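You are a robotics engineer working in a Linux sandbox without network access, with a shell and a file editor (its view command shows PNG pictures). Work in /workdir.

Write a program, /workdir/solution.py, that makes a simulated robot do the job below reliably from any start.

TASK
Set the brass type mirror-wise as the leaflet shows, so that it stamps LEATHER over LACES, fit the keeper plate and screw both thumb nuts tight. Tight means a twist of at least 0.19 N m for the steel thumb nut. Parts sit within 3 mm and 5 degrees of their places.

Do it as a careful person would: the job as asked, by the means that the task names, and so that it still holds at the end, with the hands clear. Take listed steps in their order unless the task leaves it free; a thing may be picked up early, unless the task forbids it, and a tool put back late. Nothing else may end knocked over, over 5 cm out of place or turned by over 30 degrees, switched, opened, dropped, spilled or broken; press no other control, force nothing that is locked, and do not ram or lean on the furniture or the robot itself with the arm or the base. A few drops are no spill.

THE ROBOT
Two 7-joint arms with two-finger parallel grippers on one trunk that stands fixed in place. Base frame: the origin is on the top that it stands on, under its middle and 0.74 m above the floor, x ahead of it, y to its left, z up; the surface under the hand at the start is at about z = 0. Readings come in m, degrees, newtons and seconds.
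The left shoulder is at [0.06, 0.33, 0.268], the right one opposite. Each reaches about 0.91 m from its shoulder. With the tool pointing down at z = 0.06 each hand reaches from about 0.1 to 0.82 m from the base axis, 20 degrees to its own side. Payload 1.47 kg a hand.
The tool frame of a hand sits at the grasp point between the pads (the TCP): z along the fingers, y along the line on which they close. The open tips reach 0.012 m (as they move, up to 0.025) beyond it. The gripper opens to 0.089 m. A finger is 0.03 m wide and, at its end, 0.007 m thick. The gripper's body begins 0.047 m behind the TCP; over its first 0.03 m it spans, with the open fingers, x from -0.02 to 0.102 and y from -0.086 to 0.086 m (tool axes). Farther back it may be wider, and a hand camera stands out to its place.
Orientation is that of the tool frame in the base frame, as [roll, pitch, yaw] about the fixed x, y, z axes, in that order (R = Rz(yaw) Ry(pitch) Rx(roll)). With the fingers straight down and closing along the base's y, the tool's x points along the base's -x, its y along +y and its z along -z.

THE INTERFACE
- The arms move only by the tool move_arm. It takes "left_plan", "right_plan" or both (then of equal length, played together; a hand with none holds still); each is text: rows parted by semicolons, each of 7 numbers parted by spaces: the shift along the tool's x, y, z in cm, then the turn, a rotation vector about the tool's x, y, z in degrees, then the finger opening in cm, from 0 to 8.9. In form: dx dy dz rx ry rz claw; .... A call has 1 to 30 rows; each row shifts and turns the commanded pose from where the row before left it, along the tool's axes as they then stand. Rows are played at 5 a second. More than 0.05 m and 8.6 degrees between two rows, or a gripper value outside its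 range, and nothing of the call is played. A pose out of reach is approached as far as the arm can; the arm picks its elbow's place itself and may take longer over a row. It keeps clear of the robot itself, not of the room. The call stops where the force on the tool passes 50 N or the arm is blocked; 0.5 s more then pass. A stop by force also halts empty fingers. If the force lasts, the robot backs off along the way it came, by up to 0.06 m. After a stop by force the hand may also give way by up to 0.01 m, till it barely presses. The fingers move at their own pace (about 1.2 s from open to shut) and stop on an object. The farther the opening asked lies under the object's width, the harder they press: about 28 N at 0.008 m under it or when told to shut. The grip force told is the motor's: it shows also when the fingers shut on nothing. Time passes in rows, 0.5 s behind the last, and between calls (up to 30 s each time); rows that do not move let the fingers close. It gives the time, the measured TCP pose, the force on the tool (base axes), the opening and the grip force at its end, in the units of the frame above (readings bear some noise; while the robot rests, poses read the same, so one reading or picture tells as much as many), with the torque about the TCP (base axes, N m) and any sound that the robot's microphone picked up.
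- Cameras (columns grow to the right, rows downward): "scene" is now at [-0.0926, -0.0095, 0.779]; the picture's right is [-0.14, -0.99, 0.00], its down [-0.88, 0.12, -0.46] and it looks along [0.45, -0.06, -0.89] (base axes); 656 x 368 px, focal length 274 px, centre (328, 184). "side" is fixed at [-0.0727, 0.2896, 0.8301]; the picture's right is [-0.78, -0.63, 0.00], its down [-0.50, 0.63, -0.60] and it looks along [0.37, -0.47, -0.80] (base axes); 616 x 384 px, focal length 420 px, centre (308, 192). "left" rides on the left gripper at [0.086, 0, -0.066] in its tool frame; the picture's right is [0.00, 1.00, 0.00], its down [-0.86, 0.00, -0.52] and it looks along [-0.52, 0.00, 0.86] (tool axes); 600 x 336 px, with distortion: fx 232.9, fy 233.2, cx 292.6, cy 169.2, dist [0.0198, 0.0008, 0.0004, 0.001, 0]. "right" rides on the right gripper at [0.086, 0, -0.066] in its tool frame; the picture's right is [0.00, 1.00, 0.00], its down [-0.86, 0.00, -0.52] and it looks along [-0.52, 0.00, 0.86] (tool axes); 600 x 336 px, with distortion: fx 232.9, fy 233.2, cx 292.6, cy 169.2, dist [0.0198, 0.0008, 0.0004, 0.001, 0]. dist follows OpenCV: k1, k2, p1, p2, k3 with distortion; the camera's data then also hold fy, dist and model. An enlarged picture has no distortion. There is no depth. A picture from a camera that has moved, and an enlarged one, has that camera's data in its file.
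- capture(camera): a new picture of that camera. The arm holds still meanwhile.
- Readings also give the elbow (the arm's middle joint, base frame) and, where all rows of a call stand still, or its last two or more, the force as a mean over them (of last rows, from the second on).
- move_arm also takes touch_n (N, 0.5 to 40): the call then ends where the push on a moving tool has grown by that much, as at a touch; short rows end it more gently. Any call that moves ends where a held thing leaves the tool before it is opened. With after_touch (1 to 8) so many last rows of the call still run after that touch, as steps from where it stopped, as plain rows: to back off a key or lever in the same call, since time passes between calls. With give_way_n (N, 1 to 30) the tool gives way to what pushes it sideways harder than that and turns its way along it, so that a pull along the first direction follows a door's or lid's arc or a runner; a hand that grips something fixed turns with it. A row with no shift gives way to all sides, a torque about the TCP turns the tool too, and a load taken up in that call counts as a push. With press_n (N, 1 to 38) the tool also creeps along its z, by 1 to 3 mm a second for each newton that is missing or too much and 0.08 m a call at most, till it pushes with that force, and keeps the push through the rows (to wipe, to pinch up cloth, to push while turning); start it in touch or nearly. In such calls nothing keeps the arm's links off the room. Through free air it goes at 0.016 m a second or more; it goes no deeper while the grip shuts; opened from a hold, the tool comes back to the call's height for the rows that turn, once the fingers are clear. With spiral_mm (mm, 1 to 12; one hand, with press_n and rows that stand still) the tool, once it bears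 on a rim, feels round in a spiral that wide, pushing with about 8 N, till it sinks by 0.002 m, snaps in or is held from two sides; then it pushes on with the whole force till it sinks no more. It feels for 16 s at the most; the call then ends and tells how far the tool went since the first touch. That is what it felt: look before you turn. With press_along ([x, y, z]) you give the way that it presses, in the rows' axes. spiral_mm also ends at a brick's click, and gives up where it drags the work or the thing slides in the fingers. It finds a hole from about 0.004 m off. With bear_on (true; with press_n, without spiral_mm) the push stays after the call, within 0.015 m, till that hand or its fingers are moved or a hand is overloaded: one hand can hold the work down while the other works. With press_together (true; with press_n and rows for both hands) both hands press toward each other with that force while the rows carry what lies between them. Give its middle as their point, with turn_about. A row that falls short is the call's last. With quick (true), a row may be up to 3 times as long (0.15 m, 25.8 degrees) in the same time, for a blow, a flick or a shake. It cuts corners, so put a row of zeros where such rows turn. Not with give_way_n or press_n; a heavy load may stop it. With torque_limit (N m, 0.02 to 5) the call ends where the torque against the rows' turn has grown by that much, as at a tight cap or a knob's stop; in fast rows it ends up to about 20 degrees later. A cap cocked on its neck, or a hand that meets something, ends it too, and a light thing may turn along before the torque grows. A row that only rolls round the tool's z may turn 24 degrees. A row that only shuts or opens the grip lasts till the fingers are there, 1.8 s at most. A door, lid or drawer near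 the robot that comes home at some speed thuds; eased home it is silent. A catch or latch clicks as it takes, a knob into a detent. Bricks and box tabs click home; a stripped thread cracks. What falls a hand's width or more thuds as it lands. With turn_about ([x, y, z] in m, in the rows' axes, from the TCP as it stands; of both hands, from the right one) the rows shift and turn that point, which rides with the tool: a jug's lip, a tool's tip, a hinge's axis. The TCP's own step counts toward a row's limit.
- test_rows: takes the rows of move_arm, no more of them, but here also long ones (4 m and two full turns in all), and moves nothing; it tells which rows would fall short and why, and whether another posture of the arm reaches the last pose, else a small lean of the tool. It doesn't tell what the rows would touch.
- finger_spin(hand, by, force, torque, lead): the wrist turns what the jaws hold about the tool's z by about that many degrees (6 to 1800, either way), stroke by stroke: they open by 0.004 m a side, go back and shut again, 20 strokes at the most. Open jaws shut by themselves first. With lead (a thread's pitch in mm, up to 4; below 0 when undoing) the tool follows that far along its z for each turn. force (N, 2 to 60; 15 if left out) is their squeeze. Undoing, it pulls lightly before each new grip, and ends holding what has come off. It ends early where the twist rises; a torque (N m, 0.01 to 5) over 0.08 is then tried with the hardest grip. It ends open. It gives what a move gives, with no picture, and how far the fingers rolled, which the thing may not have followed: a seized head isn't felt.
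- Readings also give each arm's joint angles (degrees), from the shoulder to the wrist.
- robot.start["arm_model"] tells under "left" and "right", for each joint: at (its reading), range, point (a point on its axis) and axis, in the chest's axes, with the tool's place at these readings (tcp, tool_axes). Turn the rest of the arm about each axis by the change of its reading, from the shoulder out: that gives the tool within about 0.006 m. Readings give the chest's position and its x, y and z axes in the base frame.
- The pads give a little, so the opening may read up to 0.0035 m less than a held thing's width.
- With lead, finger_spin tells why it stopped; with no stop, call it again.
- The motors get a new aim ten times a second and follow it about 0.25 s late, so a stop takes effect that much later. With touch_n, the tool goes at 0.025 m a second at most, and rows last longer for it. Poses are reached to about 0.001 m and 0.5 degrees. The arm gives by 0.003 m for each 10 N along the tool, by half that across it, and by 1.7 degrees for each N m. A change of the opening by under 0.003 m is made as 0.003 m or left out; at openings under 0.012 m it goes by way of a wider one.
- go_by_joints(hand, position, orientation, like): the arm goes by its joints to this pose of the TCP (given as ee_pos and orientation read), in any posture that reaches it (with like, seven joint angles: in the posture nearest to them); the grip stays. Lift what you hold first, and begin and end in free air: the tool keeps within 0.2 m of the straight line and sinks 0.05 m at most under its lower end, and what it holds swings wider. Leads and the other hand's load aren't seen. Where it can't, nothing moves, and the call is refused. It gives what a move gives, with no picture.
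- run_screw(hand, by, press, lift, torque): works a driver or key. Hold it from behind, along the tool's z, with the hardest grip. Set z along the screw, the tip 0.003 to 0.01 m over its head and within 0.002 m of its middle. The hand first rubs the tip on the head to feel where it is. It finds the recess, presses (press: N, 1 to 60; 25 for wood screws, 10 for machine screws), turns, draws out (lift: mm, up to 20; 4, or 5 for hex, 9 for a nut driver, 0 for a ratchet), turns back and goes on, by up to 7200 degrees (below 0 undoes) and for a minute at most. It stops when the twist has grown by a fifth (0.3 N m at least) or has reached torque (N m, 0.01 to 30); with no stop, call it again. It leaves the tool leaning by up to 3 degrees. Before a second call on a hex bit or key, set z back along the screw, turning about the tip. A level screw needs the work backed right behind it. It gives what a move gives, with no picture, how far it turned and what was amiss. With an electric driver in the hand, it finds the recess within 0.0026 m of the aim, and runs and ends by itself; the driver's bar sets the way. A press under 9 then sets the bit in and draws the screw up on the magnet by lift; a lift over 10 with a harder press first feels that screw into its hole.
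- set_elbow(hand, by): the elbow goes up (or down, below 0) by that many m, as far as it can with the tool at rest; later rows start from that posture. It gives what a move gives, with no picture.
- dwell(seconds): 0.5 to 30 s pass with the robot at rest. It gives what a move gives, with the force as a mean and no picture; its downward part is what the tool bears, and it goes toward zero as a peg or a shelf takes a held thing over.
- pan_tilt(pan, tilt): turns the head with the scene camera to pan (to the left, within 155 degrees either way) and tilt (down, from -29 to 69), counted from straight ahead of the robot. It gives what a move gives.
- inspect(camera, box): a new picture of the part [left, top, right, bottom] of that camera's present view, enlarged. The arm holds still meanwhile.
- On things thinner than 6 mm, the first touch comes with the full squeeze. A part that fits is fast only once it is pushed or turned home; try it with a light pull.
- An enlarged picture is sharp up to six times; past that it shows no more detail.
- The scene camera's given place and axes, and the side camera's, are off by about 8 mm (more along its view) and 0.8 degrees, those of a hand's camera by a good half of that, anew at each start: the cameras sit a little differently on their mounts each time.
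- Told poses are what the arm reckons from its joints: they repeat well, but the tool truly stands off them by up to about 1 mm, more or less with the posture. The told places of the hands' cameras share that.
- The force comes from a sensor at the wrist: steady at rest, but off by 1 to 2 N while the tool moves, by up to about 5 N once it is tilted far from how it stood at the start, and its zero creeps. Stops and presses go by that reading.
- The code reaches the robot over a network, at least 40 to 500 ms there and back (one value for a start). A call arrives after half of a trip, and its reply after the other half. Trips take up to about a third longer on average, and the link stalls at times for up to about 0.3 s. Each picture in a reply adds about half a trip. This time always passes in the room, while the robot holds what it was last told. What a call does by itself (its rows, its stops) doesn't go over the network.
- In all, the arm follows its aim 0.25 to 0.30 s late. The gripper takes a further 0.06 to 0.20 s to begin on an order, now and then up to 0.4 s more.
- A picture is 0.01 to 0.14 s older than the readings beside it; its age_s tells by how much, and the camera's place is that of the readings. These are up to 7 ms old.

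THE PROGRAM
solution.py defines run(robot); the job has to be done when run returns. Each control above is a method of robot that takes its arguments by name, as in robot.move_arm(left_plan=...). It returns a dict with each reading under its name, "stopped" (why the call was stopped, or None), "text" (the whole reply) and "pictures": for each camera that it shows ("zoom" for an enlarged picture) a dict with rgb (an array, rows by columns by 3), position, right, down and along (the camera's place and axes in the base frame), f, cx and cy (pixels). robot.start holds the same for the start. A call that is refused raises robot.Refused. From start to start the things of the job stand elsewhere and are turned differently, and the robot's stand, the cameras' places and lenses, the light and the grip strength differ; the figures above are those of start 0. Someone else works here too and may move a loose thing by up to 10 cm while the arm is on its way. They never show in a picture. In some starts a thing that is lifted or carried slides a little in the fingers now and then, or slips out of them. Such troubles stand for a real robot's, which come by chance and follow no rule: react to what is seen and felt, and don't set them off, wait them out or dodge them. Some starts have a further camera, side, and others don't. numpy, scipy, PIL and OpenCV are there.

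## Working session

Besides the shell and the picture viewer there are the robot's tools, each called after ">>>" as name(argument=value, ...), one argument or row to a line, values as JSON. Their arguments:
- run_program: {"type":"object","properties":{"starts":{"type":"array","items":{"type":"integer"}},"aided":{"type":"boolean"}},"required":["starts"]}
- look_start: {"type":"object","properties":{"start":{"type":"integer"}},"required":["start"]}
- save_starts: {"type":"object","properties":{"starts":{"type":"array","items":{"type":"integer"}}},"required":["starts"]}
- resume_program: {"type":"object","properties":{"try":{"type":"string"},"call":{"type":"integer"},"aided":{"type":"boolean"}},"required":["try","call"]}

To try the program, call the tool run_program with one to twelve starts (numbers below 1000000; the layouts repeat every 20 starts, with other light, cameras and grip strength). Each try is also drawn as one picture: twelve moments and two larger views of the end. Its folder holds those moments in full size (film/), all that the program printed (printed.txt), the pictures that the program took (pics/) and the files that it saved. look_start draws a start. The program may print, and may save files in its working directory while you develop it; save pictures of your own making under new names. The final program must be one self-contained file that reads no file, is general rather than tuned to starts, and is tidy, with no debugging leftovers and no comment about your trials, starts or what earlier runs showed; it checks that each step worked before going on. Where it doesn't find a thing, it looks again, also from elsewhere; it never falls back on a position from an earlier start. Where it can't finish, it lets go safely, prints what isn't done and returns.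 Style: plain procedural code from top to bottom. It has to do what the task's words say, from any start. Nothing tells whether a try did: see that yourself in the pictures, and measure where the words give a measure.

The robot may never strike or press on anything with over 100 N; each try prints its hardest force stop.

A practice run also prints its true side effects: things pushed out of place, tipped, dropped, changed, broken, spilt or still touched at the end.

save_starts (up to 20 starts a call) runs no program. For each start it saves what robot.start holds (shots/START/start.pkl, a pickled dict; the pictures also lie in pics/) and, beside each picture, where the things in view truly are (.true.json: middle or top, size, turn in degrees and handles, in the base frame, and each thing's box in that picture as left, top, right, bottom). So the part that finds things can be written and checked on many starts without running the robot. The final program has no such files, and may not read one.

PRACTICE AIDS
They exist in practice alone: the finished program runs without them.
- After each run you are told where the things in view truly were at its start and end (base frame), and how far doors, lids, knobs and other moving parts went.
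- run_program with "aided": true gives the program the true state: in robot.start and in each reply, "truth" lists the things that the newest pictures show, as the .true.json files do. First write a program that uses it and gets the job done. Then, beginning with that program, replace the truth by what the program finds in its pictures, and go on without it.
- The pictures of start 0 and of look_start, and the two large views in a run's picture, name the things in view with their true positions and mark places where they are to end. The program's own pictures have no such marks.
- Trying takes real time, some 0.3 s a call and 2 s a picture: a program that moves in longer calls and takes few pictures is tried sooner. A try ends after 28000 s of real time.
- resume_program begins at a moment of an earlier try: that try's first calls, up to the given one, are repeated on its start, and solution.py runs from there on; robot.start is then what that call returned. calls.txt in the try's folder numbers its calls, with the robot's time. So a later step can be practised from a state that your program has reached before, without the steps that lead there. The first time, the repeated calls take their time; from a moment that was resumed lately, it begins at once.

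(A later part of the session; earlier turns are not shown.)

```bash
cd /workdir && cat src/9_grips.py src/a_handle.py
```

```text
# ---------------------------------------------------------------- choosing a grip

def patch(*spans):
    """Points that fill a box given as (x0, x1, y0, y1, z0, z1) in mm."""
    axes = [np.linspace(low, high, int((high - low) / 1.5) + 1) for low, high in np.reshape(spans, (3, 2))]
    return np.stack(np.meshgrid(*axes), axis=-1).reshape(-1, 3) * MM


def hold(axis, width, face, least, cost=0.0, shun=None):
    """A way to hold a thing: the pads close along an axis, cover a least share of a face, and shun a part."""
    return Record(axis=np.array(axis, float), width=width * MM, face=face, least=least, cost=cost, shun=shun)


HOLDS = {"block": [hold((0, 1, 0), 18, patch(-8, 8, 0, 0, -4.4, 9), 0.3, shun=patch(-8, 8, 0, 0, -12.2, -4.4)),
                   hold((1, 0, 0), 16, patch(0, 0, -9, 9, -11.4, 9), 0.22),
                   hold((0, 1, 0), 23, patch(-8, 8, 0, 0, -11.4, -4.4), 0.7, 2),
                   hold((0, 0, 1), 24.4, patch(-5, 5, -6, 6, 0, 0), 0.6, 4)],
         "nut": [hold(turn(z=yaw)[:3, 1], 25, patch(0, 0, 0, 0, -4.2, 4.2), 0.6) for yaw in range(0, 180, 15)]
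         + [hold((0, 0, 1), 10, patch(-8, 8, -8, 8, 0, 0), 0.4)],
         "plate": [hold((1, 0, 0), 60, patch(0, 0, -12, 12, -1.6, 1.6), 0.6),  # by its edges
                   hold((1, 0, 0), 14.4, patch(0, 0, -12, 12, -1.6, 1.6), 0.6, 4)]}  # by the bar between its windows
PAD_SHIFTS = np.array([pose((x * MM, 0, z * MM)) for z in (-5, -3, -1, 0.7, 2, 3, 4.5, 7)
                       for x in (0, -4, 4, -8, 8, -11, 11, -12.5, 12.5, -14, 14, -17, 17)])
TILTS = np.arange(-30, 66, 5)


def under_pads(helds, points, width, margin):
    """For each way of holding, the share of the points that lie between the pads, grown by a margin."""
    local = points @ helds[:, :3, :3].transpose(0, 2, 1) + helds[:, None, :3, 3]
    return ((np.abs(local[..., 0]) < 15 * MM + margin) & (local[..., 2] < fingertip(width) + margin)).mean(axis=1)


def square_frames(thing, way):
    """Tool frames that close along a hold's axis or nearly so, each with the thing's pose once the pads square it."""
    for axis in (sign * thing.pose[:3, :3] @ way.axis for sign in (1, -1)):
        rise = 90 - slant(axis)
        level_tool = tool_down(thing.pose[:3, 3], heading(axis) - 90)
        for roll in (rise * (abs(rise) > 4),) if thing.kind == "plate" else (0, -10, 10, -20, 20, -30, 30):
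            if abs(roll - rise) < (5.5 if thing.kind == "nut" else 11.5):
                square = level_tool @ turn(x=-roll)
                askew = (abs(roll) + abs(roll - rise)) / 5
                yield square, square @ turn(x=rise) @ inverse(level_tool) @ thing.pose, askew


def grip_options(job, thing, suits):
    for way in HOLDS[thing.kind]:
        for square, squared, askew in square_frames(thing, way):
            for tilt in TILTS:
                middle = square @ turn(y=tilt) @ pose((0, 0, -fingertip(way.width)))
                tools = middle @ PAD_SHIFTS
                helds = inverse(tools) @ squared
                share = under_pads(helds, way.face, way.width, -0.5 * MM)
                good = (share >= way.least) & (clearance(tools, finger_solid(way.width), TABLE_SOLID) > 1.2 * MM)
                if way.shun is not None:
                    good &= under_pads(helds, way.shun, way.width, 2 * MM) == 0
                costs = way.cost + askew + abs(tilt) / 60 + 4 * (1 - share) ** 2 + 20 * np.abs(PAD_SHIFTS[:, 0, 3])
                for hand in HANDS if good.any() else ():
                    strain = max(strain_at(hand, raised(middle, height)) for height in (0, 0.08))
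                    if strain < 1:
                        later = suits(hand, helds[good], way.width) + hand_cost(job, hand, middle, strain)
                        yield Record(hand=hand, way=way, costs=costs[good] + later, tools=tools[good],
                                     helds=helds[good])


def plan_grip(job, thing, suits):
    """The best grip on a thing, or None. suits(hand, helds, width) gives what each way of holding costs later on."""
    avoid = {hand: obstacles(job, hand, thing) for hand in HANDS}
    best, least = None, np.inf
    for group in sorted(grip_options(job, thing, suits), key=lambda option: option.costs.min()):
        width = group.way.width
        for spare, extra in ((9 * MM, 0), (5.5 * MM, 1.5)):
            worth = np.flatnonzero(group.costs + extra < least)
            if len(worth):
                solid = joined([hand_solid(width + spare), finger_solid(width)])
                gaps = np.minimum(*(clearance(raised(group.tools[worth], height), solid, avoid[group.hand], 4 * MM)
                                    for height in (0, 0.012)))
                costs = np.where(gaps > MM, group.costs[worth] + extra + (4 - gaps / MM) ** 2 / 8, np.inf)
                if costs.min() < least:
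                    k, least = worth[costs.argmin()], costs.min()
                    best = Record(hand=group.hand, tool=group.tools[k], held=group.helds[k], width=width,
                                  opening=width + spare, cost=least)
    return best


def laying_costs(kind, helds, width):
    """For each way of holding and each tilt of the tool, how good it is to set the thing down so."""
    attitudes = np.array([tool_down((0, 0, 0), 0, tilt) for tilt in TILTS])
    rows = (attitudes @ helds[:, None])[..., 2, :]
    lowest = (rows[..., :3] @ corners(SOLIDS[kind]).reshape(-1, 3).T).min(axis=-1) + rows[..., 3]
    room = (attitudes[:, 2, :3] @ corners(hand_solid(width + 8 * MM)).reshape(-1, 3).T).min(axis=-1) - lowest
    lean = np.degrees(np.arccos(np.clip(rows[..., 2], -1, 1)))
    if kind == "block":
        costs = np.select([lean < 23, np.abs(lean - 93) < 18, lean > 168],
                          [(lean / 13) ** 2, 30 + ((lean - 93) / 10) ** 2, 60], np.inf)
    else:
        costs = np.select([lean < 40, np.abs(lean - 90) < 13, lean > 160],
                          [(lean / 15) ** 2, 30 + ((lean - 90) / 5) ** 2, 60], np.inf)
    awkward = np.maximum(0, 4 - room / MM) ** 2 / 4 + (TILTS / 50) ** 2
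    return np.where(room > 1.5 * MM, costs + awkward, np.inf)


def suits_laying(kind):
    return lambda _, helds, width: laying_costs(kind, helds, width).min(axis=1)


def suits_slot(job, place, margin):
    """Rates grips by whether the hand can set a block in its place, past the blocks that are set already."""
    done = [thing_solid(thing) for thing in job.things if thing.done]
    avoid = joined([placed(job.holder @ pose((0, -margin, 0)), HOLDER_SOLID), *done])

    def costs(hand, helds, width):
        centred = helds.copy()
        centred[:, 1, 3] = 0
        tools = job.holder @ place.local @ pose((margin, 0, 0)) @ inverse(centred)
        lean = slant(-tools[0, :3, 2])
        if abs(width - 18 * MM) > 1.5 * MM or lean > 21 or strain_at(hand, tools[0]) > 1:
            return np.inf
        gaps = clearance(tools, joined([finger_solid(width - 3 * MM), finger_solid(width + 2 * MM)]), avoid)
        return np.where(gaps > margin / 3, lean / 4, np.inf)
    return costs


def suits_studs(job):
    """Rates grips on the plate: square, in its middle, and within reach at the holder."""
    def costs(hand, helds, width):
        tool = job.holder @ inverse(helds[0])
        if slant(-tool[:3, 2]) > 3 or strain_at(hand, tool) > 1:
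            return np.inf
        return 100 * np.abs(helds[:, 0, 3]) + 300 * np.abs(fingertip(width) - helds[:, 2, 3] - 4.5 * MM)
    return costs


def suits_spinning(stud):
    """Rates grips on a nut: the tool must turn about the nut's own axis."""
    def costs(hand, helds, width):
        depth = fingertip(width) - helds[:, 2, 3]
        square = (helds[:, 2, 2] < -0.998) & (np.abs(helds[:, 0, 3]) < MM) & (depth < 3.5 * MM)
        return np.where(square, np.linalg.norm(stud - shoulder(hand)), np.inf)
    return costs


def free_spots(job, hand, load):
    """Places on the board, other than where it was, to set a load down and handle it; the best first."""
    spots = apply(job.bench, [(x * MM, side * y * MM, BOARD_TOP - HOLDER_TOP) for x in range(-100, 111, 15)
                               for y in range(150, 271, 15) for side in (-1, 1)])
    taken = [thing.pose[:2, 3] for thing in job.things + [load]]
    taken += list(placed(job.bench, RESTS_SOLID)[0][:, :2, 3])
    room = np.linalg.norm(spots[:, None, :2] - np.array(taken), axis=2).min(axis=1)
    near_base = np.min([np.linalg.norm((spots - shoulder(h))[:, :2], axis=1) for h in HANDS], axis=0)
    way = np.linalg.norm(spots[:, :2] - job.arms[hand].aim[:2, 3], axis=1)
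    costs = 100 * np.maximum(0, 0.06 - room) + 20 * np.maximum(0, 0.3 - near_base) + 2 * way
    return spots[np.argsort(costs)]


# ---------------------------------------------------------------- picking up and putting down

def lift(job, hand, height=0.04):
    return slide(job, hand, raised(job.arms[hand].aim, height), stride=0.012)


def release(job, hand, spare=8 * MM):
    """Opens the fingers a little and draws them straight up."""
    arm = job.arms[hand]
    set_grip(job, hand, arm.grip.width + spare)
    arm.load = None
    lift(job, hand)


def holding(job, hand):
    return -5 * MM < job.reading[hand + "_grip_width"] - job.arms[hand].grip.width < 2 * MM


def pick(job, thing, grip):
    """Takes hold of a thing and lifts it. Where that fails, the hand is left empty and the thing is looked for."""
    hand, arm = grip.hand, job.arms[grip.hand]
    hover = raised(grip.tool, 0.04)
    if travel(job, hand, hover, grip.opening):
        return False
    view = hand_view(job, hand, thing.pose[:3, 3], 0.3 if thing.kind == "plate" else 0.09)
    frame, support = fit_pose([view], model_of(thing.kind, thing.letter), CORES[thing.kind], thing.pose,
                              (2, 2, 0.1, 0.2, 0.2, 0.01 if thing.kind == "nut" else 2), (3, 2, 1.2, 0.8),
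                              surroundings(job, thing))
    if support > 0.55 and apart(frame, thing.pose)[0] < 3 * MM:
        tool = frame @ inverse(thing.pose) @ grip.tool
        if not (settle(job, hand, raised(tool, 0.032)) or slide(job, hand, tool, stride=4 * MM, touch_n=6)):
            arm.grip = grip
            set_grip(job, hand, grip.width - 8 * MM)
            grip.held = pose(apply(inverse(tool_pose(job.reading, hand)), tool[:3, 3]) * [1, 0, 1]) @ grip.held
            if holding(job, hand) and not (slide(job, hand, raised(arm.aim, 0.01), stride=3 * MM, touch_n=10)
                                           and holding(job, hand)):
                forget(job, thing)
                arm.load = thing
                lift(job, hand, 0.03)
                return still_held(job, hand)
            set_grip(job, hand, grip.opening)
        arm.setbacks.append(tool)
        lift(job, hand)
    look_again(job, thing)
    return False


def still_held(job, hand):
    """Tells whether the load is still between the fingers; if not, it counts as lost."""
    arm = job.arms[hand]
    if arm.load is not None and not holding(job, hand):
        arm.load, job.lost_at = None, apply(tool_pose(job.reading, hand), arm.grip.held[:3, 3])
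    return arm.load is not None


def look_in_hand(job, hand):
    """Measures how the load sits between the fingers. Tells whether it was made out."""
    arm = job.arms[hand]
    thing, held = arm.load, arm.grip.held
    model, core = model_of(thing.kind, thing.letter), CORES[thing.kind]
    view = hand_view(job, hand, apply(arm.aim, held[:3, 3]), 0.3 if thing.kind == "plate" else 0.075)
    closing_in = (1.2, 0.8, 0.5) if thing.kind == "block" else (1.5, 1, 0.8)

    def fit(guess, spread, reaches):
        """A pose near the guess, rated by its support and by how little it has turned since it was gripped."""
        def place(numbers, _=None):
            return view.tool @ moved_to(pose(rotvec=numbers[3:]) @ guess, guess[:3, 3] + numbers[:3] * MM)

        numbers, support = fit_edges([view], model, core, place, np.array(spread), np.array(reaches) * MM)
        frame = inverse(view.tool) @ place(numbers)
        return support - apart(held, frame)[1] / 200, frame

    rating, seen = fit(held, (1.5, 0.7, 0.15, 0.3, 1, 0.7), (2, *closing_in))
    slid = (0.5, 1, 0.5), [(0, 0, 0)]  # how freely the load may turn in the fit, and turns to begin from
    swung = (0.5, 6, 0.5), [(0, y, 0) for y in (0, -10, 10, -22, 22)]
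    askew = (4, 6, 4), [(x, 0, z) for x in (0, -7, 7) for z in (0, -8, 8)]
    for play_room, turns in (slid, swung, askew):
        if rating < 0.7:
            guesses = [moved_to(turn(*angles) @ held, held[:3, 3] + np.array([x, 0, z]) * MM)
                       for angles in turns for x in (0, -3, 3, -6, 6) for z in (0, 3, 6)]
            rough = sorted((fit(guess, (3, 1, 3, *play_room), (2.5, 1.5)) for guess in guesses), key=RATING)
            rival = max((fit(guess, (2, 1, 2, *play_room), closing_in) for _, guess in rough[-4:]), key=RATING)
            rating, seen = rival if rival[0] > rating + 0.08 else (rating, seen)
    if rating > 0.5:
        arm.grip.held = seen
    return rating > 0.5


def laying_pose(job, hand, spot, yaw):
    """The tool's pose that sets the load down on a spot, as nearly upright as the grip allows."""
    grip, kind = job.arms[hand].grip, job.arms[hand].load.kind
    costs = laying_costs(kind, grip.held[None], grip.width)[0]
    attitude = tool_down((0, 0, 0), yaw, TILTS[costs.argmin()] if np.isfinite(costs.min()) else 0)
    load = placed(attitude @ grip.held, SOLIDS[kind])
    lowest = corners(joined([load, placed(attitude, finger_solid(grip.width))]))[..., 2].min()
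    return moved_to(attitude, spot - [*(attitude @ grip.held)[:2, 3], lowest])


def put_down(job, hand):
    """Sets the load, if it is still there, down on a free part of the board and looks how it lies."""
    arm = job.arms[hand]
    thing, avoid, tried = arm.load, obstacles(job, hand), []
    for spot in free_spots(job, hand, thing) if thing else ():
        if any(np.linalg.norm(spot - place) < 0.04 for place in tried) or len(tried) > 5:
            continue
        solid = joined([hand_solid(arm.grip.width + 8 * MM), placed(arm.grip.held, SOLIDS[thing.kind])])
        options = []
        for yaw in range(0, 360, 15):
            tool = laying_pose(job, hand, spot, yaw)
            strain = max(strain_at(hand, raised(tool, height)) for height in (0, 0.08))
            if strain < 1 and clearance([raised(tool, 4 * MM)], solid, avoid)[0] > 3.5 * MM:
                options.append((hand_cost(job, hand, tool, strain), yaw))
        if not options:
            continue
        tried.append(spot)
        yaw = min(options)[1]
        stopped = travel(job, hand, raised(laying_pose(job, hand, spot, yaw), 0.03))
        if still_held(job, hand) and not stopped:
            look_in_hand(job, hand)
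            tool = laying_pose(job, hand, spot, yaw)
            slide(job, hand, raised(tool, 0.025))
            way = between(arm.aim, raised(tool, 4 * MM), stride=3 * MM)
            play(job, hand, way + between(way[-1], raised(tool, -4 * MM), stride=0.8 * MM), touch_n=4)
            if arm.aim[2, 3] < tool[2, 3] + 9 * MM:
                expected = arm.aim @ arm.grip.held
                release(job, hand)
                examine(job, spot, expected=expected)
                break
            lift(job, hand)
        if not still_held(job, hand):
            break
    if arm.load is not None:
        raise RuntimeError(f"there is no room to put the {thing.kind} down")


def way_out(job, thing):
    """The level shift that brings a thing farthest from all that stands beside it."""
    frames, halves = joined([surroundings(job, thing), placed(job.leaflet, LEAFLET_SOLID)])
    beside = corners((frames, halves))[..., 2].max(axis=1) > corners(thing_solid(thing))[..., 2].min() + 2 * MM

    def room(shift):
        path = [pose(shift * part) @ thing.pose for part in (0.1, 0.3, 0.6, 1)]
        gaps = clearance(path, SOLIDS[thing.kind], (frames[beside], halves[beside]), 0.03)
        return gaps.sum() + 5 * min(gaps.min(), 0)
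    return max((turn(z=angle)[:3, 0] * 0.03 for angle in range(0, 360, 15)), key=room)


def drag(job, thing):
    """Draws a thing that no hand can grip out into the open, under the tips of the shut fingers."""
    shift, points = way_out(job, thing), corners(thing_solid(thing)).reshape(-1, 3)
    top = points[points[:, 2] > points[:, 2].max() - 3 * MM].mean(axis=0)
    top = thing.pose[:3, 3] if thing.kind == "plate" else top
    options = []
    for hand in HANDS:
        avoid = obstacles(job, hand, thing)
        for yaw, tilt, x in ((y, t, x) for y in range(0, 360, 15) for t in (0, 20, -20) for x in (0, -9, 9)):
            tool = tool_down(top, yaw, tilt) @ pose((x * MM, 0, -fingertip(0)))
            strain = max(strain_at(hand, raised(tool, height)) for height in (0, 0.08))
            gap = clearance([tool, pose(shift) @ tool], hand_solid(0), avoid, 5 * MM).min() if strain < 1 else 0
            if gap > MM:
                options.append((hand_cost(job, hand, tool, strain) + abs(tilt) / 5 + abs(x) / 9 - gap / MM, hand, tool))
    if not options:
        raise RuntimeError(f"no hand can get at a {thing.kind}")
    _, hand, tool = min(options, key=RATING)
    arm = job.arms[hand]
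    if not travel(job, hand, raised(tool, 0.03), 0):
        if slide(job, hand, raised(tool, -5 * MM), stride=1.5 * MM, touch_n=3):
            slide(job, hand, pose(shift) @ arm.aim, stride=1.5 * MM, press_n=4)
            thing.pose = pose(shift / 2) @ thing.pose
        lift(job, hand)
    arm.setbacks.append(tool)
    look_again(job, thing)


def rearrange(job, thing):
    """Moves a thing to a free spot, righting it as far as it can. If it is hemmed in, makes room round it."""
    movers = [known for known in job.things
              if not known.done and known.kind != "plate" and apart(known.pose, thing.pose)[0] < 0.07]
    for mover in sorted(movers, key=lambda known: apart(known.pose, thing.pose)[0]):
        grip = plan_grip(job, mover, suits_laying(mover.kind))
        if grip is not None:
            if pick(job, mover, grip):
                put_down(job, grip.hand)
            return
    drag(job, thing)
```

```bash
cd /workdir && cat src/b_type.py src/c_plate.py src/d_nuts.py src/e_run.py
```

```text
# ---------------------------------------------------------------- setting the type

def type_places():
    """The places of the letters in the order of setting. As the type is mirrored, a word runs from right to left."""
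    places = []
    for word, x, half_length in ROWS:
        for k, letter in enumerate(word):
            local = pose((x, -half_length + (2 * k + 1) * BLOCK_HALF[0], BLOCK_HALF[2] - SLOT_DEPTH), (0, 0, -90))
            places.append(Record(letter=letter, local=local, word=word, last=k == len(word) - 1, block=None, tries=0,
                                 name=f"letter {k + 1} of {word}"))
    return places


def sight_holder(job, hand, target, span, lengthwise=1.0):
    """The holder's pose as this hand's camera shows it from where it is now."""
    arm = job.arms[hand]
    view = hand_view(job, hand, target, span)
    screens = [thing_solid(thing) for thing in job.things]
    if arm.load is not None:
        screens.append(placed(view.tool @ arm.grip.held, SOLIDS[arm.load.kind]))
    frame, support = fit_pose([view], HOLDER_OUTLINE, None, arm.holder, (1, lengthwise, 0.01, 0.01, 0.01, 0.3),
                              (2, 1.2, 0.8), joined(screens))
    return frame if support > 0.5 else None


def feel_for_fit(job, hand):
    """Lets the load, which bears on a rim, feel round in a small spiral until it sinks."""
    play(job, hand, [job.arms[hand].aim] * 3, press_n=6, spiral_mm=3)
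    job.holder_in_doubt = True


def insert(job, hand, place):
    """Lowers the held block into its place and slides it up to its neighbour. Returns the holder as seen, or None."""
    arm = job.arms[hand]

    def tool_at(gap, height, aside=0.0):
        return holder @ pose((aside, gap, height)) @ place.local @ inverse(arm.grip.held)

    def offset():
        """Where the block is from its place: aside, along the slot and up."""
        return (tool_pose(job.reading, hand) - tool_at(0, 0))[:3, 3] @ holder[:3, :3]

    above, sunk = SLOT_DEPTH + 2.5 * MM, SLOT_DEPTH - 2.5 * MM
    for _ in range(2):
        holder, gap = arm.holder, 3 * MM
        stopped = travel(job, hand, tool_at(gap, 0.03))
        if not still_held(job, hand) or stopped or not look_in_hand(job, hand):
            return None
        holder = sight_holder(job, hand, (job.holder @ place.local)[:3, 3], 0.17, 0.05)
        if holder is None or not np.isfinite(suits_slot(job, place, 0)(hand, arm.grip.held[None], arm.grip.width)):
            return None
        stopped = slide(job, hand, tool_at(gap, above), stride=3 * MM, touch_n=5)
        if place.last and not stopped:  # there is little room left, so the neighbour is felt for first
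            slide(job, hand, tool_at(-5 * MM, above), stride=0.7 * MM, touch_n=3)
            gap = offset()[1] + MM
        if not (stopped or settle(job, hand, tool_at(gap, above))):
            slide(job, hand, tool_at(gap, -2.5 * MM), stride=MM, touch_n=8)
            if sunk < offset()[2] < above and still_held(job, hand):
                feel_for_fit(job, hand)
            aside, gap, floor = offset()
            if floor < sunk and still_held(job, hand):
                slide(job, hand, tool_at(gap, floor + 0.5 * MM, aside))
                for _ in range(0 if place.last else 3):  # rubbing on the way can feel like the neighbour
                    slide(job, hand, tool_at(-5 * MM, floor + 0.5 * MM, aside), stride=0.7 * MM, touch_n=3)
                    slide(job, hand, tool_pose(job.reading, hand))
                    if offset()[1] < 2 * MM:
                        break
                job.holder_in_doubt |= bool(abs(offset()[1]) > 2.7 * MM)
                return holder
        lift(job, hand, 0.02)
        if not still_held(job, hand):
            return None
    return None


def sits_in(views, place, holder):
    """Tells whether the views show the right letter standing in a place."""
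    nominal = holder @ place.local
    fits = [fit_pose(views, LETTER_EDGES[place.letter], None, nominal @ pose((-slack, 0, 0)), (1.5, 1.5, 0.3, 1, 1, 2),
                     (2, 1.2, 0.8, 0.5)) for slack in (0, 1.6 * MM)]
    frame, support = max(fits, key=SUPPORT)
    letter, frame, likeness = read_letter(views, frame)
    distance, angle = apart(frame, nominal)
    return support > 0.6 and likeness > 0.7 and letter == place.letter and distance < 2.7 * MM and angle < 4


def review_type(job):
    """Looks over the letters set so far. From a faulty one on, a row counts as loose. Tells whether all are sound."""
    track_holder(job)
    faulty = [place for place in job.places if place.block is not None]
    for spot in ((0, 0, 0.016), (0, -0.03, 0.016), (0, 0.03, 0.016)):
        views = look_at(job, apply(job.holder, spot), CLOSE_LOOKS, 0.19) if faulty else []
        if views:
            holder, _ = fit_pose(views, HOLDER_OUTLINE, None, job.arms[views[0].hand].holder,
                                 (1, 1, 0.01, 0.01, 0.01, 0.3), (2, 1.2, 0.8), surroundings(job))
            faulty = [place for place in faulty if not sits_in(views, place, holder)]
    for place in job.places:
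        if place.block and any(bad.word == place.word and bad.local[1, 3] <= place.local[1, 3] for bad in faulty):
            place.block.done, place.block = False, None
    return not faulty


def stray_on_holder(job):
    """A loose block or nut that lies on the holder, the one nearest to the rows' open ends, or None."""
    strays = [(apply(inverse(job.holder), thing.pose[:3, 3]), thing) for thing in job.things
              if not thing.done and thing.kind != "plate"]
    strays = [(y + 10 * z, thing) for (x, y, z), thing in strays if abs(x) < 0.04 and abs(y) < 0.107]
    return max(strays, key=RATING, default=(0, None))[1]


def next_block(job, letter):
    """The loose block that has this letter or, if none shows it, one whose face is hidden."""
    for _ in range(3):
        take_stock(job, "block")
        loose = [thing for thing in job.things if thing.kind == "block" and not thing.done]
        fitting = [block for block in loose if block.letter in (letter, None)]
        if fitting:
            return min(fitting, key=lambda block: (block.letter is None, round(slant(block.pose[:3, 2]) / 60),
                                                   apart(block.pose, job.holder)[0]))
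        for block in loose:
            forget(job, block)
    raise RuntimeError(f"no block with the letter {letter} is to be found")


def work_on(job, place):
    """Takes one step toward filling a place: rights the block for it, or sets it."""
    block, grip = next_block(job, place.letter), None
    if block.letter and slant(block.pose[:3, 2]) < 8:
        grip = plan_grip(job, block, suits_slot(job, place, 2 * MM))
    if grip is None:
        rearrange(job, block)
    elif pick(job, block, grip):
        holder = insert(job, grip.hand, place)
        if holder is None:
            put_down(job, grip.hand)
        else:
            release(job, grip.hand, 4 * MM)
            block.done, block.pose, place.block = True, job.holder @ place.local, block
            job.things.append(block)
            view = hand_view(job, grip.hand, block.pose[:3, 3], 0.09)
            if not job.holder_in_doubt and sits_in([view], place, holder):
                return
        take_stock(job, "block")
        review_type(job)


def set_type(job):
    plate_of(job)
    take_stock(job, "block", "nut")
    while True:
        place = next((place for place in job.places if place.block is None), None)
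        if place is None and stray_on_holder(job) is None and review_type(job):
            return
        place = place or job.places[-1]
        place.tries += 1
        if place.tries > 30:
            raise RuntimeError(f"{place.name} does not go into its place")
        take_stock(job, "block")
        if stray_on_holder(job) is not None:
            rearrange(job, stray_on_holder(job))
        elif place.block is None:
            work_on(job, place)


# ---------------------------------------------------------------- the keeper plate

PLATE_SEAT = pose((0, 0, PLATE_HALF[2]))
PLATE_REST = pose((-0.1, 0, -6 * MM))


def lower_plate(job, hand):
    """Lowers the held plate over the type and the studs. Tells whether it got down to the holder."""
    arm = job.arms[hand]

    def tool_at(x=0, y=0, z=0):
        return holder @ pose((x, y, z)) @ PLATE_SEAT @ inverse(arm.grip.held)

    def is_down():
        return job.reading[hand + "_ee_pos"][2] - tool_at()[2, 3] < reach + 2.5 * MM

    for _ in range(3):
        holder = arm.holder
        stopped = travel(job, hand, tool_at(-0.05, 0.035 * np.sign(arm.grip.held[0, 1]), 0.035))
        if not still_held(job, hand) or stopped or not look_in_hand(job, hand):
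            return False
        holder = sight_holder(job, hand, job.holder[:3, 3], 0.35)
        if holder is None or slant(-arm.grip.held[:3, 2]) > 15:
            return False
        reach = max(0, (holder @ PLATE_SEAT)[2, 3] - PLATE_HALF[2]  # the fingers may stand out below the plate
                    - corners(placed(tool_at(), finger_solid(arm.grip.width)))[..., 2].min())
        if not (slide(job, hand, tool_at(z=0.03), stride=0.015, rest=1) or settle(job, hand, tool_at(z=0.02))):
            slide(job, hand, tool_at(z=reach - 2 * MM), stride=MM, touch_n=7)
            if not is_down() and still_held(job, hand):
                feel_for_fit(job, hand)
            if is_down() and still_held(job, hand):
                return True
        if not still_held(job, hand):
            return False
        lift(job, hand, 0.025)
    return False


def put_plate_back(job, hand):
    """Lays the plate, if it is still held, down on its rails."""
    arm = job.arms[hand]
    if still_held(job, hand):
        yaw = 180 * round(heading((inverse(job.bench) @ arm.aim @ arm.grip.held)[:3, 0]) / 180)
        tool = job.bench @ PLATE_REST @ turn(z=yaw) @ inverse(arm.grip.held)
        travel(job, hand, raised(tool, 0.04))
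    if still_held(job, hand):
        slide(job, hand, raised(arm.aim, tool[2, 3] - arm.aim[2, 3] - 0.012), stride=1.5 * MM, touch_n=5)
        release(job, hand)


def plate_seated(job, plate):
    offset = inverse(job.holder @ PLATE_SEAT) @ plate.pose
    return np.hypot(*offset[:2, 3]) < 3 * MM and offset[2, 3] < 1.8 * MM and np.linalg.norm(rotvec_of(offset)) < 1.5


def fit_plate(job):
    for _ in range(12):
        plate = plate_of(job)
        if job.holder_in_doubt:
            track_holder(job)
        if plate_seated(job, plate) and review_type(job):
            plate.done, plate.pose = True, job.holder @ PLATE_SEAT
            return
        ready = all(place.block for place in job.places) and stray_on_holder(job) is None
        grip = plan_grip(job, plate, suits_studs(job))
        if grip is None:
            rearrange(job, plate)
        elif pick(job, plate, grip):
            if ready and grip.width > PLATE_HALF[0] and lower_plate(job, grip.hand):
                release(job, grip.hand)
                examine_plate(job, job.holder[:3, 3])
            elif still_held(job, grip.hand):
                put_plate_back(job, grip.hand)
                set_type(job)
    raise RuntimeError("the keeper plate does not go on")


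# ---------------------------------------------------------------- the thumb nuts

THREAD_START = 7 * MM  # a nut that has found the stud stands no higher over the plate


def nut_seat(holder, side, height=0.0):
    """Where a nut is when it lies at a height over the plate, on the stud at one side."""
    return apply(holder, (0, side * STUD_Y, 2 * PLATE_HALF[2] + NUT_HALF[2] + height))


def spinning_attitude(hand, point):
    """The tool's attitude, straight down, that leaves the wrist room to turn either way."""
    yaw = min(range(0, 360, 5), key=lambda angle: abs(posture(hand, tool_down(point, angle))[1][6]))
    return tool_down((0, 0, 0), yaw)


def start_nut(job, hand, side):
    """Lowers the held nut over the end of a stud. Tells whether it came to bear on the thread."""
    arm = job.arms[hand]
    attitude = spinning_attitude(hand, nut_seat(job.holder, side))

    def tool_at(height):
        return moved_to(attitude, nut_seat(holder, side, height) - apply(attitude, arm.grip.held[:3, 3]))

    def offset():
        return (tool_pose(job.reading, hand) - tool_at(0))[:3, 3]

    for _ in range(3):
        holder = arm.holder
        stopped = travel(job, hand, tool_at(0.035))
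        if not still_held(job, hand) or stopped or not look_in_hand(job, hand) or arm.grip.held[2, 2] > -0.995:
            return False
        holder = sight_holder(job, hand, nut_seat(job.holder, 0.7 * side), 0.17)
        if holder is None:
            return False
        if not (slide(job, hand, tool_at(0.014), stride=3 * MM, touch_n=5) or settle(job, hand, tool_at(0.014))):
            slide(job, hand, tool_at(0), stride=0.8 * MM, touch_n=5)
            if offset()[2] > THREAD_START and still_held(job, hand):
                feel_for_fit(job, hand)
            if not still_held(job, hand):
                return False
            if offset()[2] < 2.5 * MM:  # it sinks to the plate unturned, so it is the wrong way round
                arm.grip.held = arm.grip.held @ turn(y=180)
            elif offset()[2] < THREAD_START + MM and np.hypot(*offset()[:2]) < 3.5 * MM:
                return True
        lift(job, hand, 0.025)
    return False


def spinning_pose(tool):
    """The tool set upright, at the height where its pads reach a nut anywhere on the stud."""
    upright = level(tool @ turn(y=180)) @ turn(y=180)
    return moved_to(upright, (*tool[:2, 3], HOLDER_TOP + 2 * PLATE_HALF[2] + 3.5 * MM + fingertip(2 * NUT_HALF[0])))


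def tighten(job, hand, turns):
    """Turns the nut between the fingers, a turn at a time, until the wrist twice feels the twist asked for.

    Returns "tight" then, "free" if all the turns met no twist, and otherwise None.
    """
    arm, stops = job.arms[hand], []
    for _ in range(turns):
        job.reading = job.robot.finger_spin(hand=hand, by=360, lead=1, torque=NUT_TORQUE)
        arm.aim, arm.load = tool_pose(job.reading, hand), None
        stops.append(job.reading["stopped"] or "")
        set_grip(job, hand, SPINNING_OPENING)
        tight = len(stops) > 1 and all("torque asked" in stop for stop in stops[-2:])
        if tight or "nothing" in stops[-1] or slide(job, hand, spinning_pose(arm.aim), stride=MM, touch_n=6):
            break
    lift(job, hand, 0.05)
    unwinding = np.linspace(0, SIDE[hand] * job.reading[hand + "_joint angles"][6], 11)
    play(job, hand, [arm.aim @ turn(z=angle) for angle in unwinding])
    return "tight" if tight else "free" if stops == [""] * turns else None


def nut_on_stud(job, side):
    """The nut that sits on a stud, or None."""
    views = look_at(job, nut_seat(job.holder, side), CLOSE_LOOKS, 0.12)
    fits = [fit_pose(views, NUT_EDGES, NUT_CORE, pose(nut_seat(job.holder, side, height * MM)),
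                     (1.5, 1.5, 1.5, 4, 4, 0.01), (2.5, 2, 1.2, 0.8), surroundings(job)) for height in (0, 3, 6, 9)]
    frame, support = max(fits, key=SUPPORT)
    if support < 0.65 or np.hypot(*(frame[:3, 3] - nut_seat(job.holder, side))[:2]) > 4 * MM:
        return None
    return Record(kind="nut", pose=frame, done=False, score=support, letter=None)


def return_to_nut(job, nut):
    """Puts the open fingers of the nearer hand round a nut on its stud. Returns that hand, or None."""
    middle = nut.pose[:3, 3]
    hand = min(HANDS, key=lambda name: np.linalg.norm(middle - shoulder(name)))
    tool = spinning_pose(moved_to(spinning_attitude(hand, middle), middle))
    stopped = (travel(job, hand, raised(tool, 0.035), SPINNING_OPENING) or settle(job, hand, raised(tool, 0.025))
               or slide(job, hand, tool, stride=2 * MM, touch_n=6))
    return None if stopped else hand


def bring_nut(job, side):
    """Takes one step toward getting a loose nut onto a stud. Returns the hand that holds it there, or None."""
    take_stock(job, "nut")
    loose = [thing for thing in job.things if thing.kind == "nut" and not thing.done]
    if not loose:
        raise RuntimeError("a thumb nut is not to be found")
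    seat = nut_seat(job.holder, side)
    nut = stray_on_holder(job) or min(loose, key=lambda thing: -side * thing.pose[1, 3])
    grip = plan_grip(job, nut, suits_spinning(seat))
    if grip is None:
        rearrange(job, nut)
    elif pick(job, nut, grip):
        if start_nut(job, grip.hand, side):
            return grip.hand
        put_down(job, grip.hand)
        job.holder_in_doubt = True
    return None


def fit_nut(job, side):
    outcome, was_down = None, False
    for _ in range(30):
        if job.holder_in_doubt:
            track_holder(job)
        nut = nut_on_stud(job, side) if "nut" in lacking(job) else None
        height = np.inf if nut is None else nut.pose[2, 3] - nut_seat(job.holder, side)[2]
        down = height < 1.5 * MM
        if down and outcome == "tight":
            nut.done = True
            job.things.append(nut)
            return
        wrong_way = down and was_down and outcome == "free"
        if height < THREAD_START + MM and not wrong_way:
            hand = return_to_nut(job, nut)
        else:
            if nut is not None:
                nut.pose = nut.pose @ turn(y=180 * wrong_way)
                job.things.append(nut)
            hand, down = bring_nut(job, side), False
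        outcome, was_down = hand and tighten(job, hand, 4 if down else 10), down
    raise RuntimeError("a thumb nut does not get tight")


# ---------------------------------------------------------------- the job

def let_go(job, hand):
    """Sets down whatever a hand still holds, and takes the hand out of the way."""
    arm = job.arms[hand]
    for lay_down in (put_plate_back if arm.load and arm.load.kind == "plate" else put_down, lower_here, park):
        try:
            if job.leaflet is not None and (lay_down is park or arm.load is not None):
                lay_down(job, hand)
        except Exception as trouble:
            print(f"The {hand} hand: {trouble}.")


def lower_here(job, hand):
    """Lowers the load straight down until it touches, and releases it."""
    arm = job.arms[hand]
    slide(job, hand, moved_to(arm.aim, (*arm.aim[:2, 3], 0.02)), stride=3 * MM, touch_n=4)
    release(job, hand)


def run(robot):
    job = new_job(robot)
    steps = [("finding the work", lambda: set_up(job)),
             ("setting the type", lambda: set_type(job)),
             ("fitting the keeper plate", lambda: fit_plate(job)),
             ("tightening the right thumb nut", lambda: fit_nut(job, -1)),
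             ("tightening the left thumb nut", lambda: fit_nut(job, 1))]
    for k, (_, step) in enumerate(steps):
        try:
            step()
        except Exception as trouble:
            print(f"Stopped, as {trouble}. Not done: {', '.join(name for name, _ in steps[k:])}.")
            break
    else:
        print("The type is set, the keeper plate is on and both thumb nuts are tight.")
    for hand in sorted(HANDS, key=lambda name: job.arms[name].load is None):
        let_go(job, hand)
```

```bash
cd /workdir && cat dev/mkresume.py && echo ---- && cat tmp/body.py && echo ---- && cat dev/hook_log.py && echo ---- && cat dev/hook_fault2.py && echo ---- && cat tmp/t_pg.py && cat dev/brief.sh dev/brief2.sh && ls runs | tail -8
```

```text
# usage: mkresume.py run_folder call hook_body.py [more hooks]  -> solution.py that resumes with the job snapshot nearest before call
import sys,pickle,base64,zlib,subprocess,json,glob,numpy as np
run,call,body=sys.argv[1],int(sys.argv[2]),sys.argv[3]
L,J=pickle.load(open(run+'/log.pkl','rb'))
if call>0:
    best=[e for e in L if e[1]<=call][-1]
    J=[x for x in best[3] if hasattr(x,'arms')][0]; print('snapshot',best[0],best[1])
st=run.rstrip('/').split('start')[-1]
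lens={}
for cam in('scene','left','right'):
    f=sorted(glob.glob(run+'/pics/000_%s.json'%cam))
    j=json.load(open(f[0])); lens[cam]={k:j[k] for k in('f','cx','cy','position')}
blob=base64.b64encode(zlib.compress(pickle.dumps((J,lens)))).decode()
open('/workdir/tmp/hook_resume.py','w').write('''
import base64,zlib,pickle
def resumed(robot):
    job,lens=pickle.loads(zlib.decompress(base64.b64decode("%s")))
    for c in lens: lens[c]['rgb']=np.zeros((368,656,3) if c=='scene' else (336,600,3),np.uint8)
    job.robot,job.lenses=robot,lens
    job.reading=robot.dwell(seconds=0.5)
    for h in HANDS: job.arms[h].aim=tool_pose(job.reading,h)
    G['job']=job
    return job
'''%blob+open(body).read()+'\n'+open('/workdir/dev/hook_log.py').read())
subprocess.run(['python3','/workdir/dev/build.py','/workdir/tmp/hook_resume.py'])
----
def run(robot):
    job=resumed(robot)
    for h in HANDS: job.arms[h].setbacks=[]
    job.things=[t for t in job.things if t.kind!='plate']
    fit_plate(job)
    for hand in HANDS: park(job,hand)
----
import pickle, time, sys, traceback
np.set_printoptions(precision=1,suppress=True,linewidth=200)
LOG=[]; JT=open('joints.txt','w'); TXT=open('log.txt','w'); G={'depth':0,'calls':0}
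def say(*a):
    j=G.get('job'); TXT.write('%6.1f c%-4d'%(j.reading['t'] if j else 0,G['calls'])+'  '*G['depth']+' '.join(str(x) for x in a)+'\n'); TXT.flush()
def P(f): return '%s %s'%(f[:3,3]*1000,rotvec_of(f))
def TH(t): return 'None' if t is None else '%s %s %s tilt%.0f yaw%.1f s%.2f'%(t.kind,t.letter,t.pose[:3,3]*1000,slant(t.pose[:3,2]),heading(t.pose[:3,0]),getattr(t,'score',0))
_mv=make_view
def make_view(picture,correction):
    v=_mv(picture,correction); v.png=cv2.imencode('.jpg',picture['rgb'],[1,95])[1]; v.call=G['calls']; G['views']=[v]; return v
def wrapf(name,before=None,after=None):
    f=globals()[name]
    def g(*a,**k):
        if before: say(name,before(*a,**k)); G['depth']+=1
        try: r=f(*a,**k)
        finally:
            if before: G['depth']-=1
        if after:
            s=after(r,*a,**k)
            if s is not None: say('=',name,s)
        return r
    globals()[name]=g
def keepviews(tag,views,extra):
    LOG.append((tag,G['calls'],[{k:x for k,x in vars(v).items() if k!='rgb'} for v in views],extra))
def snap(j): return pickle.loads(pickle.dumps(Record(**{k:x for k,x in vars(j).items() if k not in('robot','reading','lenses')})))
_play=play
def play(job,hand,poses,opening=None,**o):
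    r=_play(job,hand,poses,opening,**o); R=job.reading
    JT.write('%.0f c%d %s j %s el %s tcp %s yaw %.0f tilt %.0f st %.2f roll %.0f %s\n'%(R['t'],G['calls'],hand[0],np.round(R[hand+'_joint angles']).astype(int),np.round(np.array(R[hand+'_elbow'])*1000).astype(int),np.round(np.array(R[hand+'_ee_pos'])*1000).astype(int),swing_and_yaw(tool_pose(R,hand))[1],slant(-tool_pose(R,hand)[:3,2]),posture(hand,tool_pose(R,hand))[0],posture(hand,tool_pose(R,hand))[1][6],' '.join(l for l in R['text'].split('\n') if 'out of reach' in l)[:300])); JT.flush()
    if r or (o and o.get('touch_n') not in (5,6)): say('  move',hand,o,'err',(np.array(R[hand+'_ee_pos'])-poses[-1][:3,3])*1000,'F',np.array(R[hand+'_contact_force']),'w%.1f'%(R[hand+'_grip_width']*1000),'TOUCH' if 'as much as was asked' in (r or '') else (r or '')[:110])
    return r
wrapf('cross',after=lambda r,*a,**k: r and r[:150])
wrapf('work_on',lambda j,p:p.name)
wrapf('review_type',lambda j:'',lambda r,j:r)
wrapf('drag',lambda j,t:TH(t))
wrapf('track_holder',None,lambda r,j:P(inverse(j.bench)@j.holder))
wrapf('rearrange',lambda j,t:TH(t))
wrapf('put_down',lambda j,h:h)
wrapf('overviews',lambda j,b:b)
_sh=still_held
def still_held(job,hand):
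    had=job.arms[hand].load; r=_sh(job,hand)
    if had and not r: say('LOST',had.kind,job.lost_at*1000)
    return r
wrapf('examine',after=lambda r,j,s,*a,**k:'%s -> %s'%(s[:2]*1000,TH(r)))
wrapf('examine_plate',after=lambda r,j,s,*a:TH(r))
wrapf('look_at',after=lambda r,j,s,*a,**k:keepviews('look',r,(s,snap(j))))
wrapf('pick',lambda j,t,g:'%s | %s w%.0f open%.0f tilt%.0f cost%.1f held %s'%(TH(t),g.hand,g.width*1000,g.opening*1000,slant(-g.tool[:3,2]),g.cost,g.held[:3,3]*1000),lambda r,j,t,g:'%s w%.1f'%(r,j.reading[g.hand+'_grip_width']*1000))
_lih=look_in_hand
def look_in_hand(job,hand):
    a=job.arms[hand]; h0=a.grip.held; s=snap(job); r=_lih(job,hand); keepviews('inhand',G['views'][-1:],(hand,s,a.grip.held))
    say('in hand',r,'shift',(a.grip.held[:3,3]-h0[:3,3])*1000,'rot',rotvec_of(a.grip.held@inverse(h0)),'sup %.2f'%G['sup'],TR(a.load.kind,(G['views'][-1].tool@a.grip.held)[:3,3])); return r
def TR(kind,p):
    T=[np.array(t.get('centre',t.get('top'))) for t in G.get('truth',[]) if kind in t['name']]
    if not T: return ''
    d=min((t-p for t in T),key=np.linalg.norm); return 'TRUE-EST %s'%(d@G['job'].holder[:3,:3]*1000)
_fe=fit_edges
def fit_edges(*a,**k):
    r=_fe(*a,**k); G['sup']=r[1]; return r
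_hv=hand_view
def hand_view(job,hand,target,span):
    v=_hv(job,hand,target,span)
    who=sys._getframe(1).f_code.co_name
    if who in('pick','work_on','sight_holder'): keepviews(who,[v],(hand,target,snap(job)))
    return v
wrapf('sight_holder',after=lambda r,j,h,*a:'None' if r is None else P(inverse(j.arms[h].holder)@r)+' sup %.2f '%G['sup']+TR('holder',apply(r,(0.039,0,0))))
wrapf('insert',None,lambda r,*a:'FAILED' if r is None else None)
wrapf('start_nut',lambda j,h,s:s,lambda r,*a:r)
wrapf('tighten',lambda j,h,*a:h,lambda r,*a:r)
wrapf('nut_on_stud',None,lambda r,*a:TH(r))
wrapf('lower_plate',lambda j,h:h,lambda r,*a:r)
_si=sits_in
_rl=read_letter
def read_letter(*a):
    G['rl']=_rl(*a); return G['rl']
def sits_in(views,place,holder):
    r=_si(views,place,holder); l,f,k=G['rl']
    say('sits',r,place.letter,l,'like %.2f sup %.2f'%(k,G['sup']),P(inverse(holder@place.local)@f))
    return r
_nj=new_job
class Counter:
    def __init__(s,r): s.r=r; s.start=r.start; s.Refused=r.Refused
    def __getattr__(s,n):
        f=getattr(s.r,n)
        def g(**k):
            G['calls']+=1; R=f(**k)
            if R.get('truth'): G['truth']=R['truth']
            for line in R['text'].split('\n'):
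                if any(w in line for w in('sound','heard','thud','crack','click')): say('  SOUND',line[:150])
            if 'right_elbow' in R and G.get('job') and G['job'].holder is not None: G['elbow']=min(G.get('elbow',0),R['right_elbow'][1]-G['job'].holder[1,3])
            if n=='go_by_joints': h=k['hand']; JT.write('%.0f c%d HOP %s j %s like %s %s\n'%(R['t'],G['calls'],h[0],np.round(R[h+'_joint angles']).astype(int),np.round(k['like']).astype(int),R['stopped']))
            if n=='finger_spin': h=k['hand']; say('spin',k,'z %.1f'%(R[h+'_ee_pos'][2]*1000),np.array(R[h+'_ee_pos'][:2])*1000,'j7',R[h+'_joint angles'][6],R['stopped'],{x:R[x] for x in R if not x.startswith(('left','right','chest','head')) and x not in('text','pictures','truth','t','stopped')},R['text'].split('\n')[-1][:200])
            return R
        return g
def new_job(robot):
    G['job']=_nj(robot); return G['job']
_run=run
def print(*a):
    if sys.exc_info()[0] not in (None,RuntimeError): say('Error',traceback.format_exc())
    say('PRINT',*a); __import__('builtins').print(*a)
def run(robot):
    t0=time.process_time()
    try: _run(Counter(robot))
    except Exception:
        say(traceback.format_exc()); print(traceback.format_exc()[-500:])
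    finally:
        say('end cpu %.0f elbow %.2f peak MB %d'%(time.process_time()-t0,G.get('elbow',0),__import__('resource').getrusage(0).ru_maxrss/1024))
        pickle.dump((LOG,snap(G['job'])),open('log.pkl','wb'))
----
import random
_cross0=cross; RND=random.Random(); FAULT={'block':0.33,'nut':0.45,'plate':0.3}; NF={'block':0,'nut':0,'plate':0}; MAXF={'block':7,'nut':3,'plate':1}
def cross(job,hand,goal,opening=None):
    arm=job.arms[hand]
    if arm.load is None or RND.random()>FAULT[arm.load.kind] or NF[arm.load.kind]>=MAXF[arm.load.kind]: return _cross0(job,hand,goal,opening)
    kind=arm.load.kind; NF[kind]+=1; u=RND.random(); U=RND.uniform
    if kind=='plate': p=(U(-.1,0),U(-.03,.03))
    elif u<.45 and kind=='block': p=(U(-.125,-.075),U(-.06,.06))
    elif u<.8: p=(U(-.06,.04),U(-.11,.11))
    else: p=(U(.04,.15),U(-.2,.2))
    p=apply(job.bench,(*p,0)); p[2]=TRAVEL_Z if kind!='plate' else goal[2,3]
    for k in range(20):
        g=moved_to(turn(z=U(-180,180) if kind!='plate' else U(-15,15))@goal,p)
        if strain_at(hand,g)<.9 and clearance([g],hand_solid(OPEN),obstacles(job,hand))[0]>.015: break
    else: g=raised(arm.aim,0.03)
    _cross0(job,hand,g)
    say('FAULT drop',kind,apply(inverse(job.holder),arm.aim[:3,3])*1000)
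    set_grip(job,hand,arm.grip.width+0.012); play(job,hand,[arm.aim]*2); set_grip(job,hand,arm.grip.width-0.008)
    return 'it left the tool'
----
import sys,re,time; sys.path.insert(0,'dev')
from lg import *
S=lib(); np.set_printoptions(precision=1,suppress=True,linewidth=200); MM=.001
r=sys.argv[1]; L,_=load(r)
for tag,call,views,extra in L:
    if tag=='look' and str(call) in sys.argv[2:]:
        job=extra[1]; vs=[view_of(S,d) for d in views]; p=S.find_plate(job,vs,extra[0],0.12); job.things.append(p)
        print(call,(S.inverse(job.holder)@p.pose)[:3,3]*1000,S.rotvec_of(p.pose))
        for way in S.HOLDS['plate']:
            for square,squared,askew in S.square_frames(p,way):
                for tilt in (0,-20,20):
                    mid=square@S.turn(y=tilt)@S.pose((0,0,-S.fingertip(way.width)+0.001))
                    sol=S.joined([S.hand_solid(way.width+.0055),S.finger_solid(way.width)])
                    print(' w%.0f tilt %d'%(way.width*1000,tilt),mid[:3,2],mid[:3,0],[('%.2f'%max(S.strain_at(h,S.raised(mid,z)) for z in (0,.08)),'%.1f'%(S.clearance([mid],sol,S.obstacles(job,h,p))[0]*1000)) for h in S.HANDS])
        pickle.dump((job,p),open('tmp/pg_%s_%d.pkl'%(r[-3:],call),'wb'))
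        g=S.plan_grip(job,p,S.suits_studs(job)); print(g and (g.hand,g.width,g.cost))
        sheet([v.rgb for v in vs],2,'tmp/m.png',1)
#!/bin/bash
# brief.sh run : the unusual lines of a log
grep -E "LOST|FAULT|PRINT|drag|spiral|FAILED|False|SOUND|cross|out of reach|None$|Error|end cpu|= tighten|nut_on|= examine_plate" $1/log.txt | grep -v "overviews False" | cut -c1-${2:-150}
#!/bin/bash
awk -v a=$2 -v b=$3 '$1>=a && $1<=b' $1/log.txt | grep -v "sits True\|sits False . None\|'touch_n': 10\|overviews\| spin " | awk '{ if ($0 ~ /examine .* -> None/) {n++; if (n<=2) print} else { if (n>2) print "   ... " n " empty examines"; n=0; print } } END {if (n>2) print "   ... " n " empty examines"}' | sed 's/  */ /g; s/\[ /[/g' | cut -c1-${4:-140}
026_start236
026_start237
027_start240
027_start245
027_start248
027_start250
027_start255
027_start259
```

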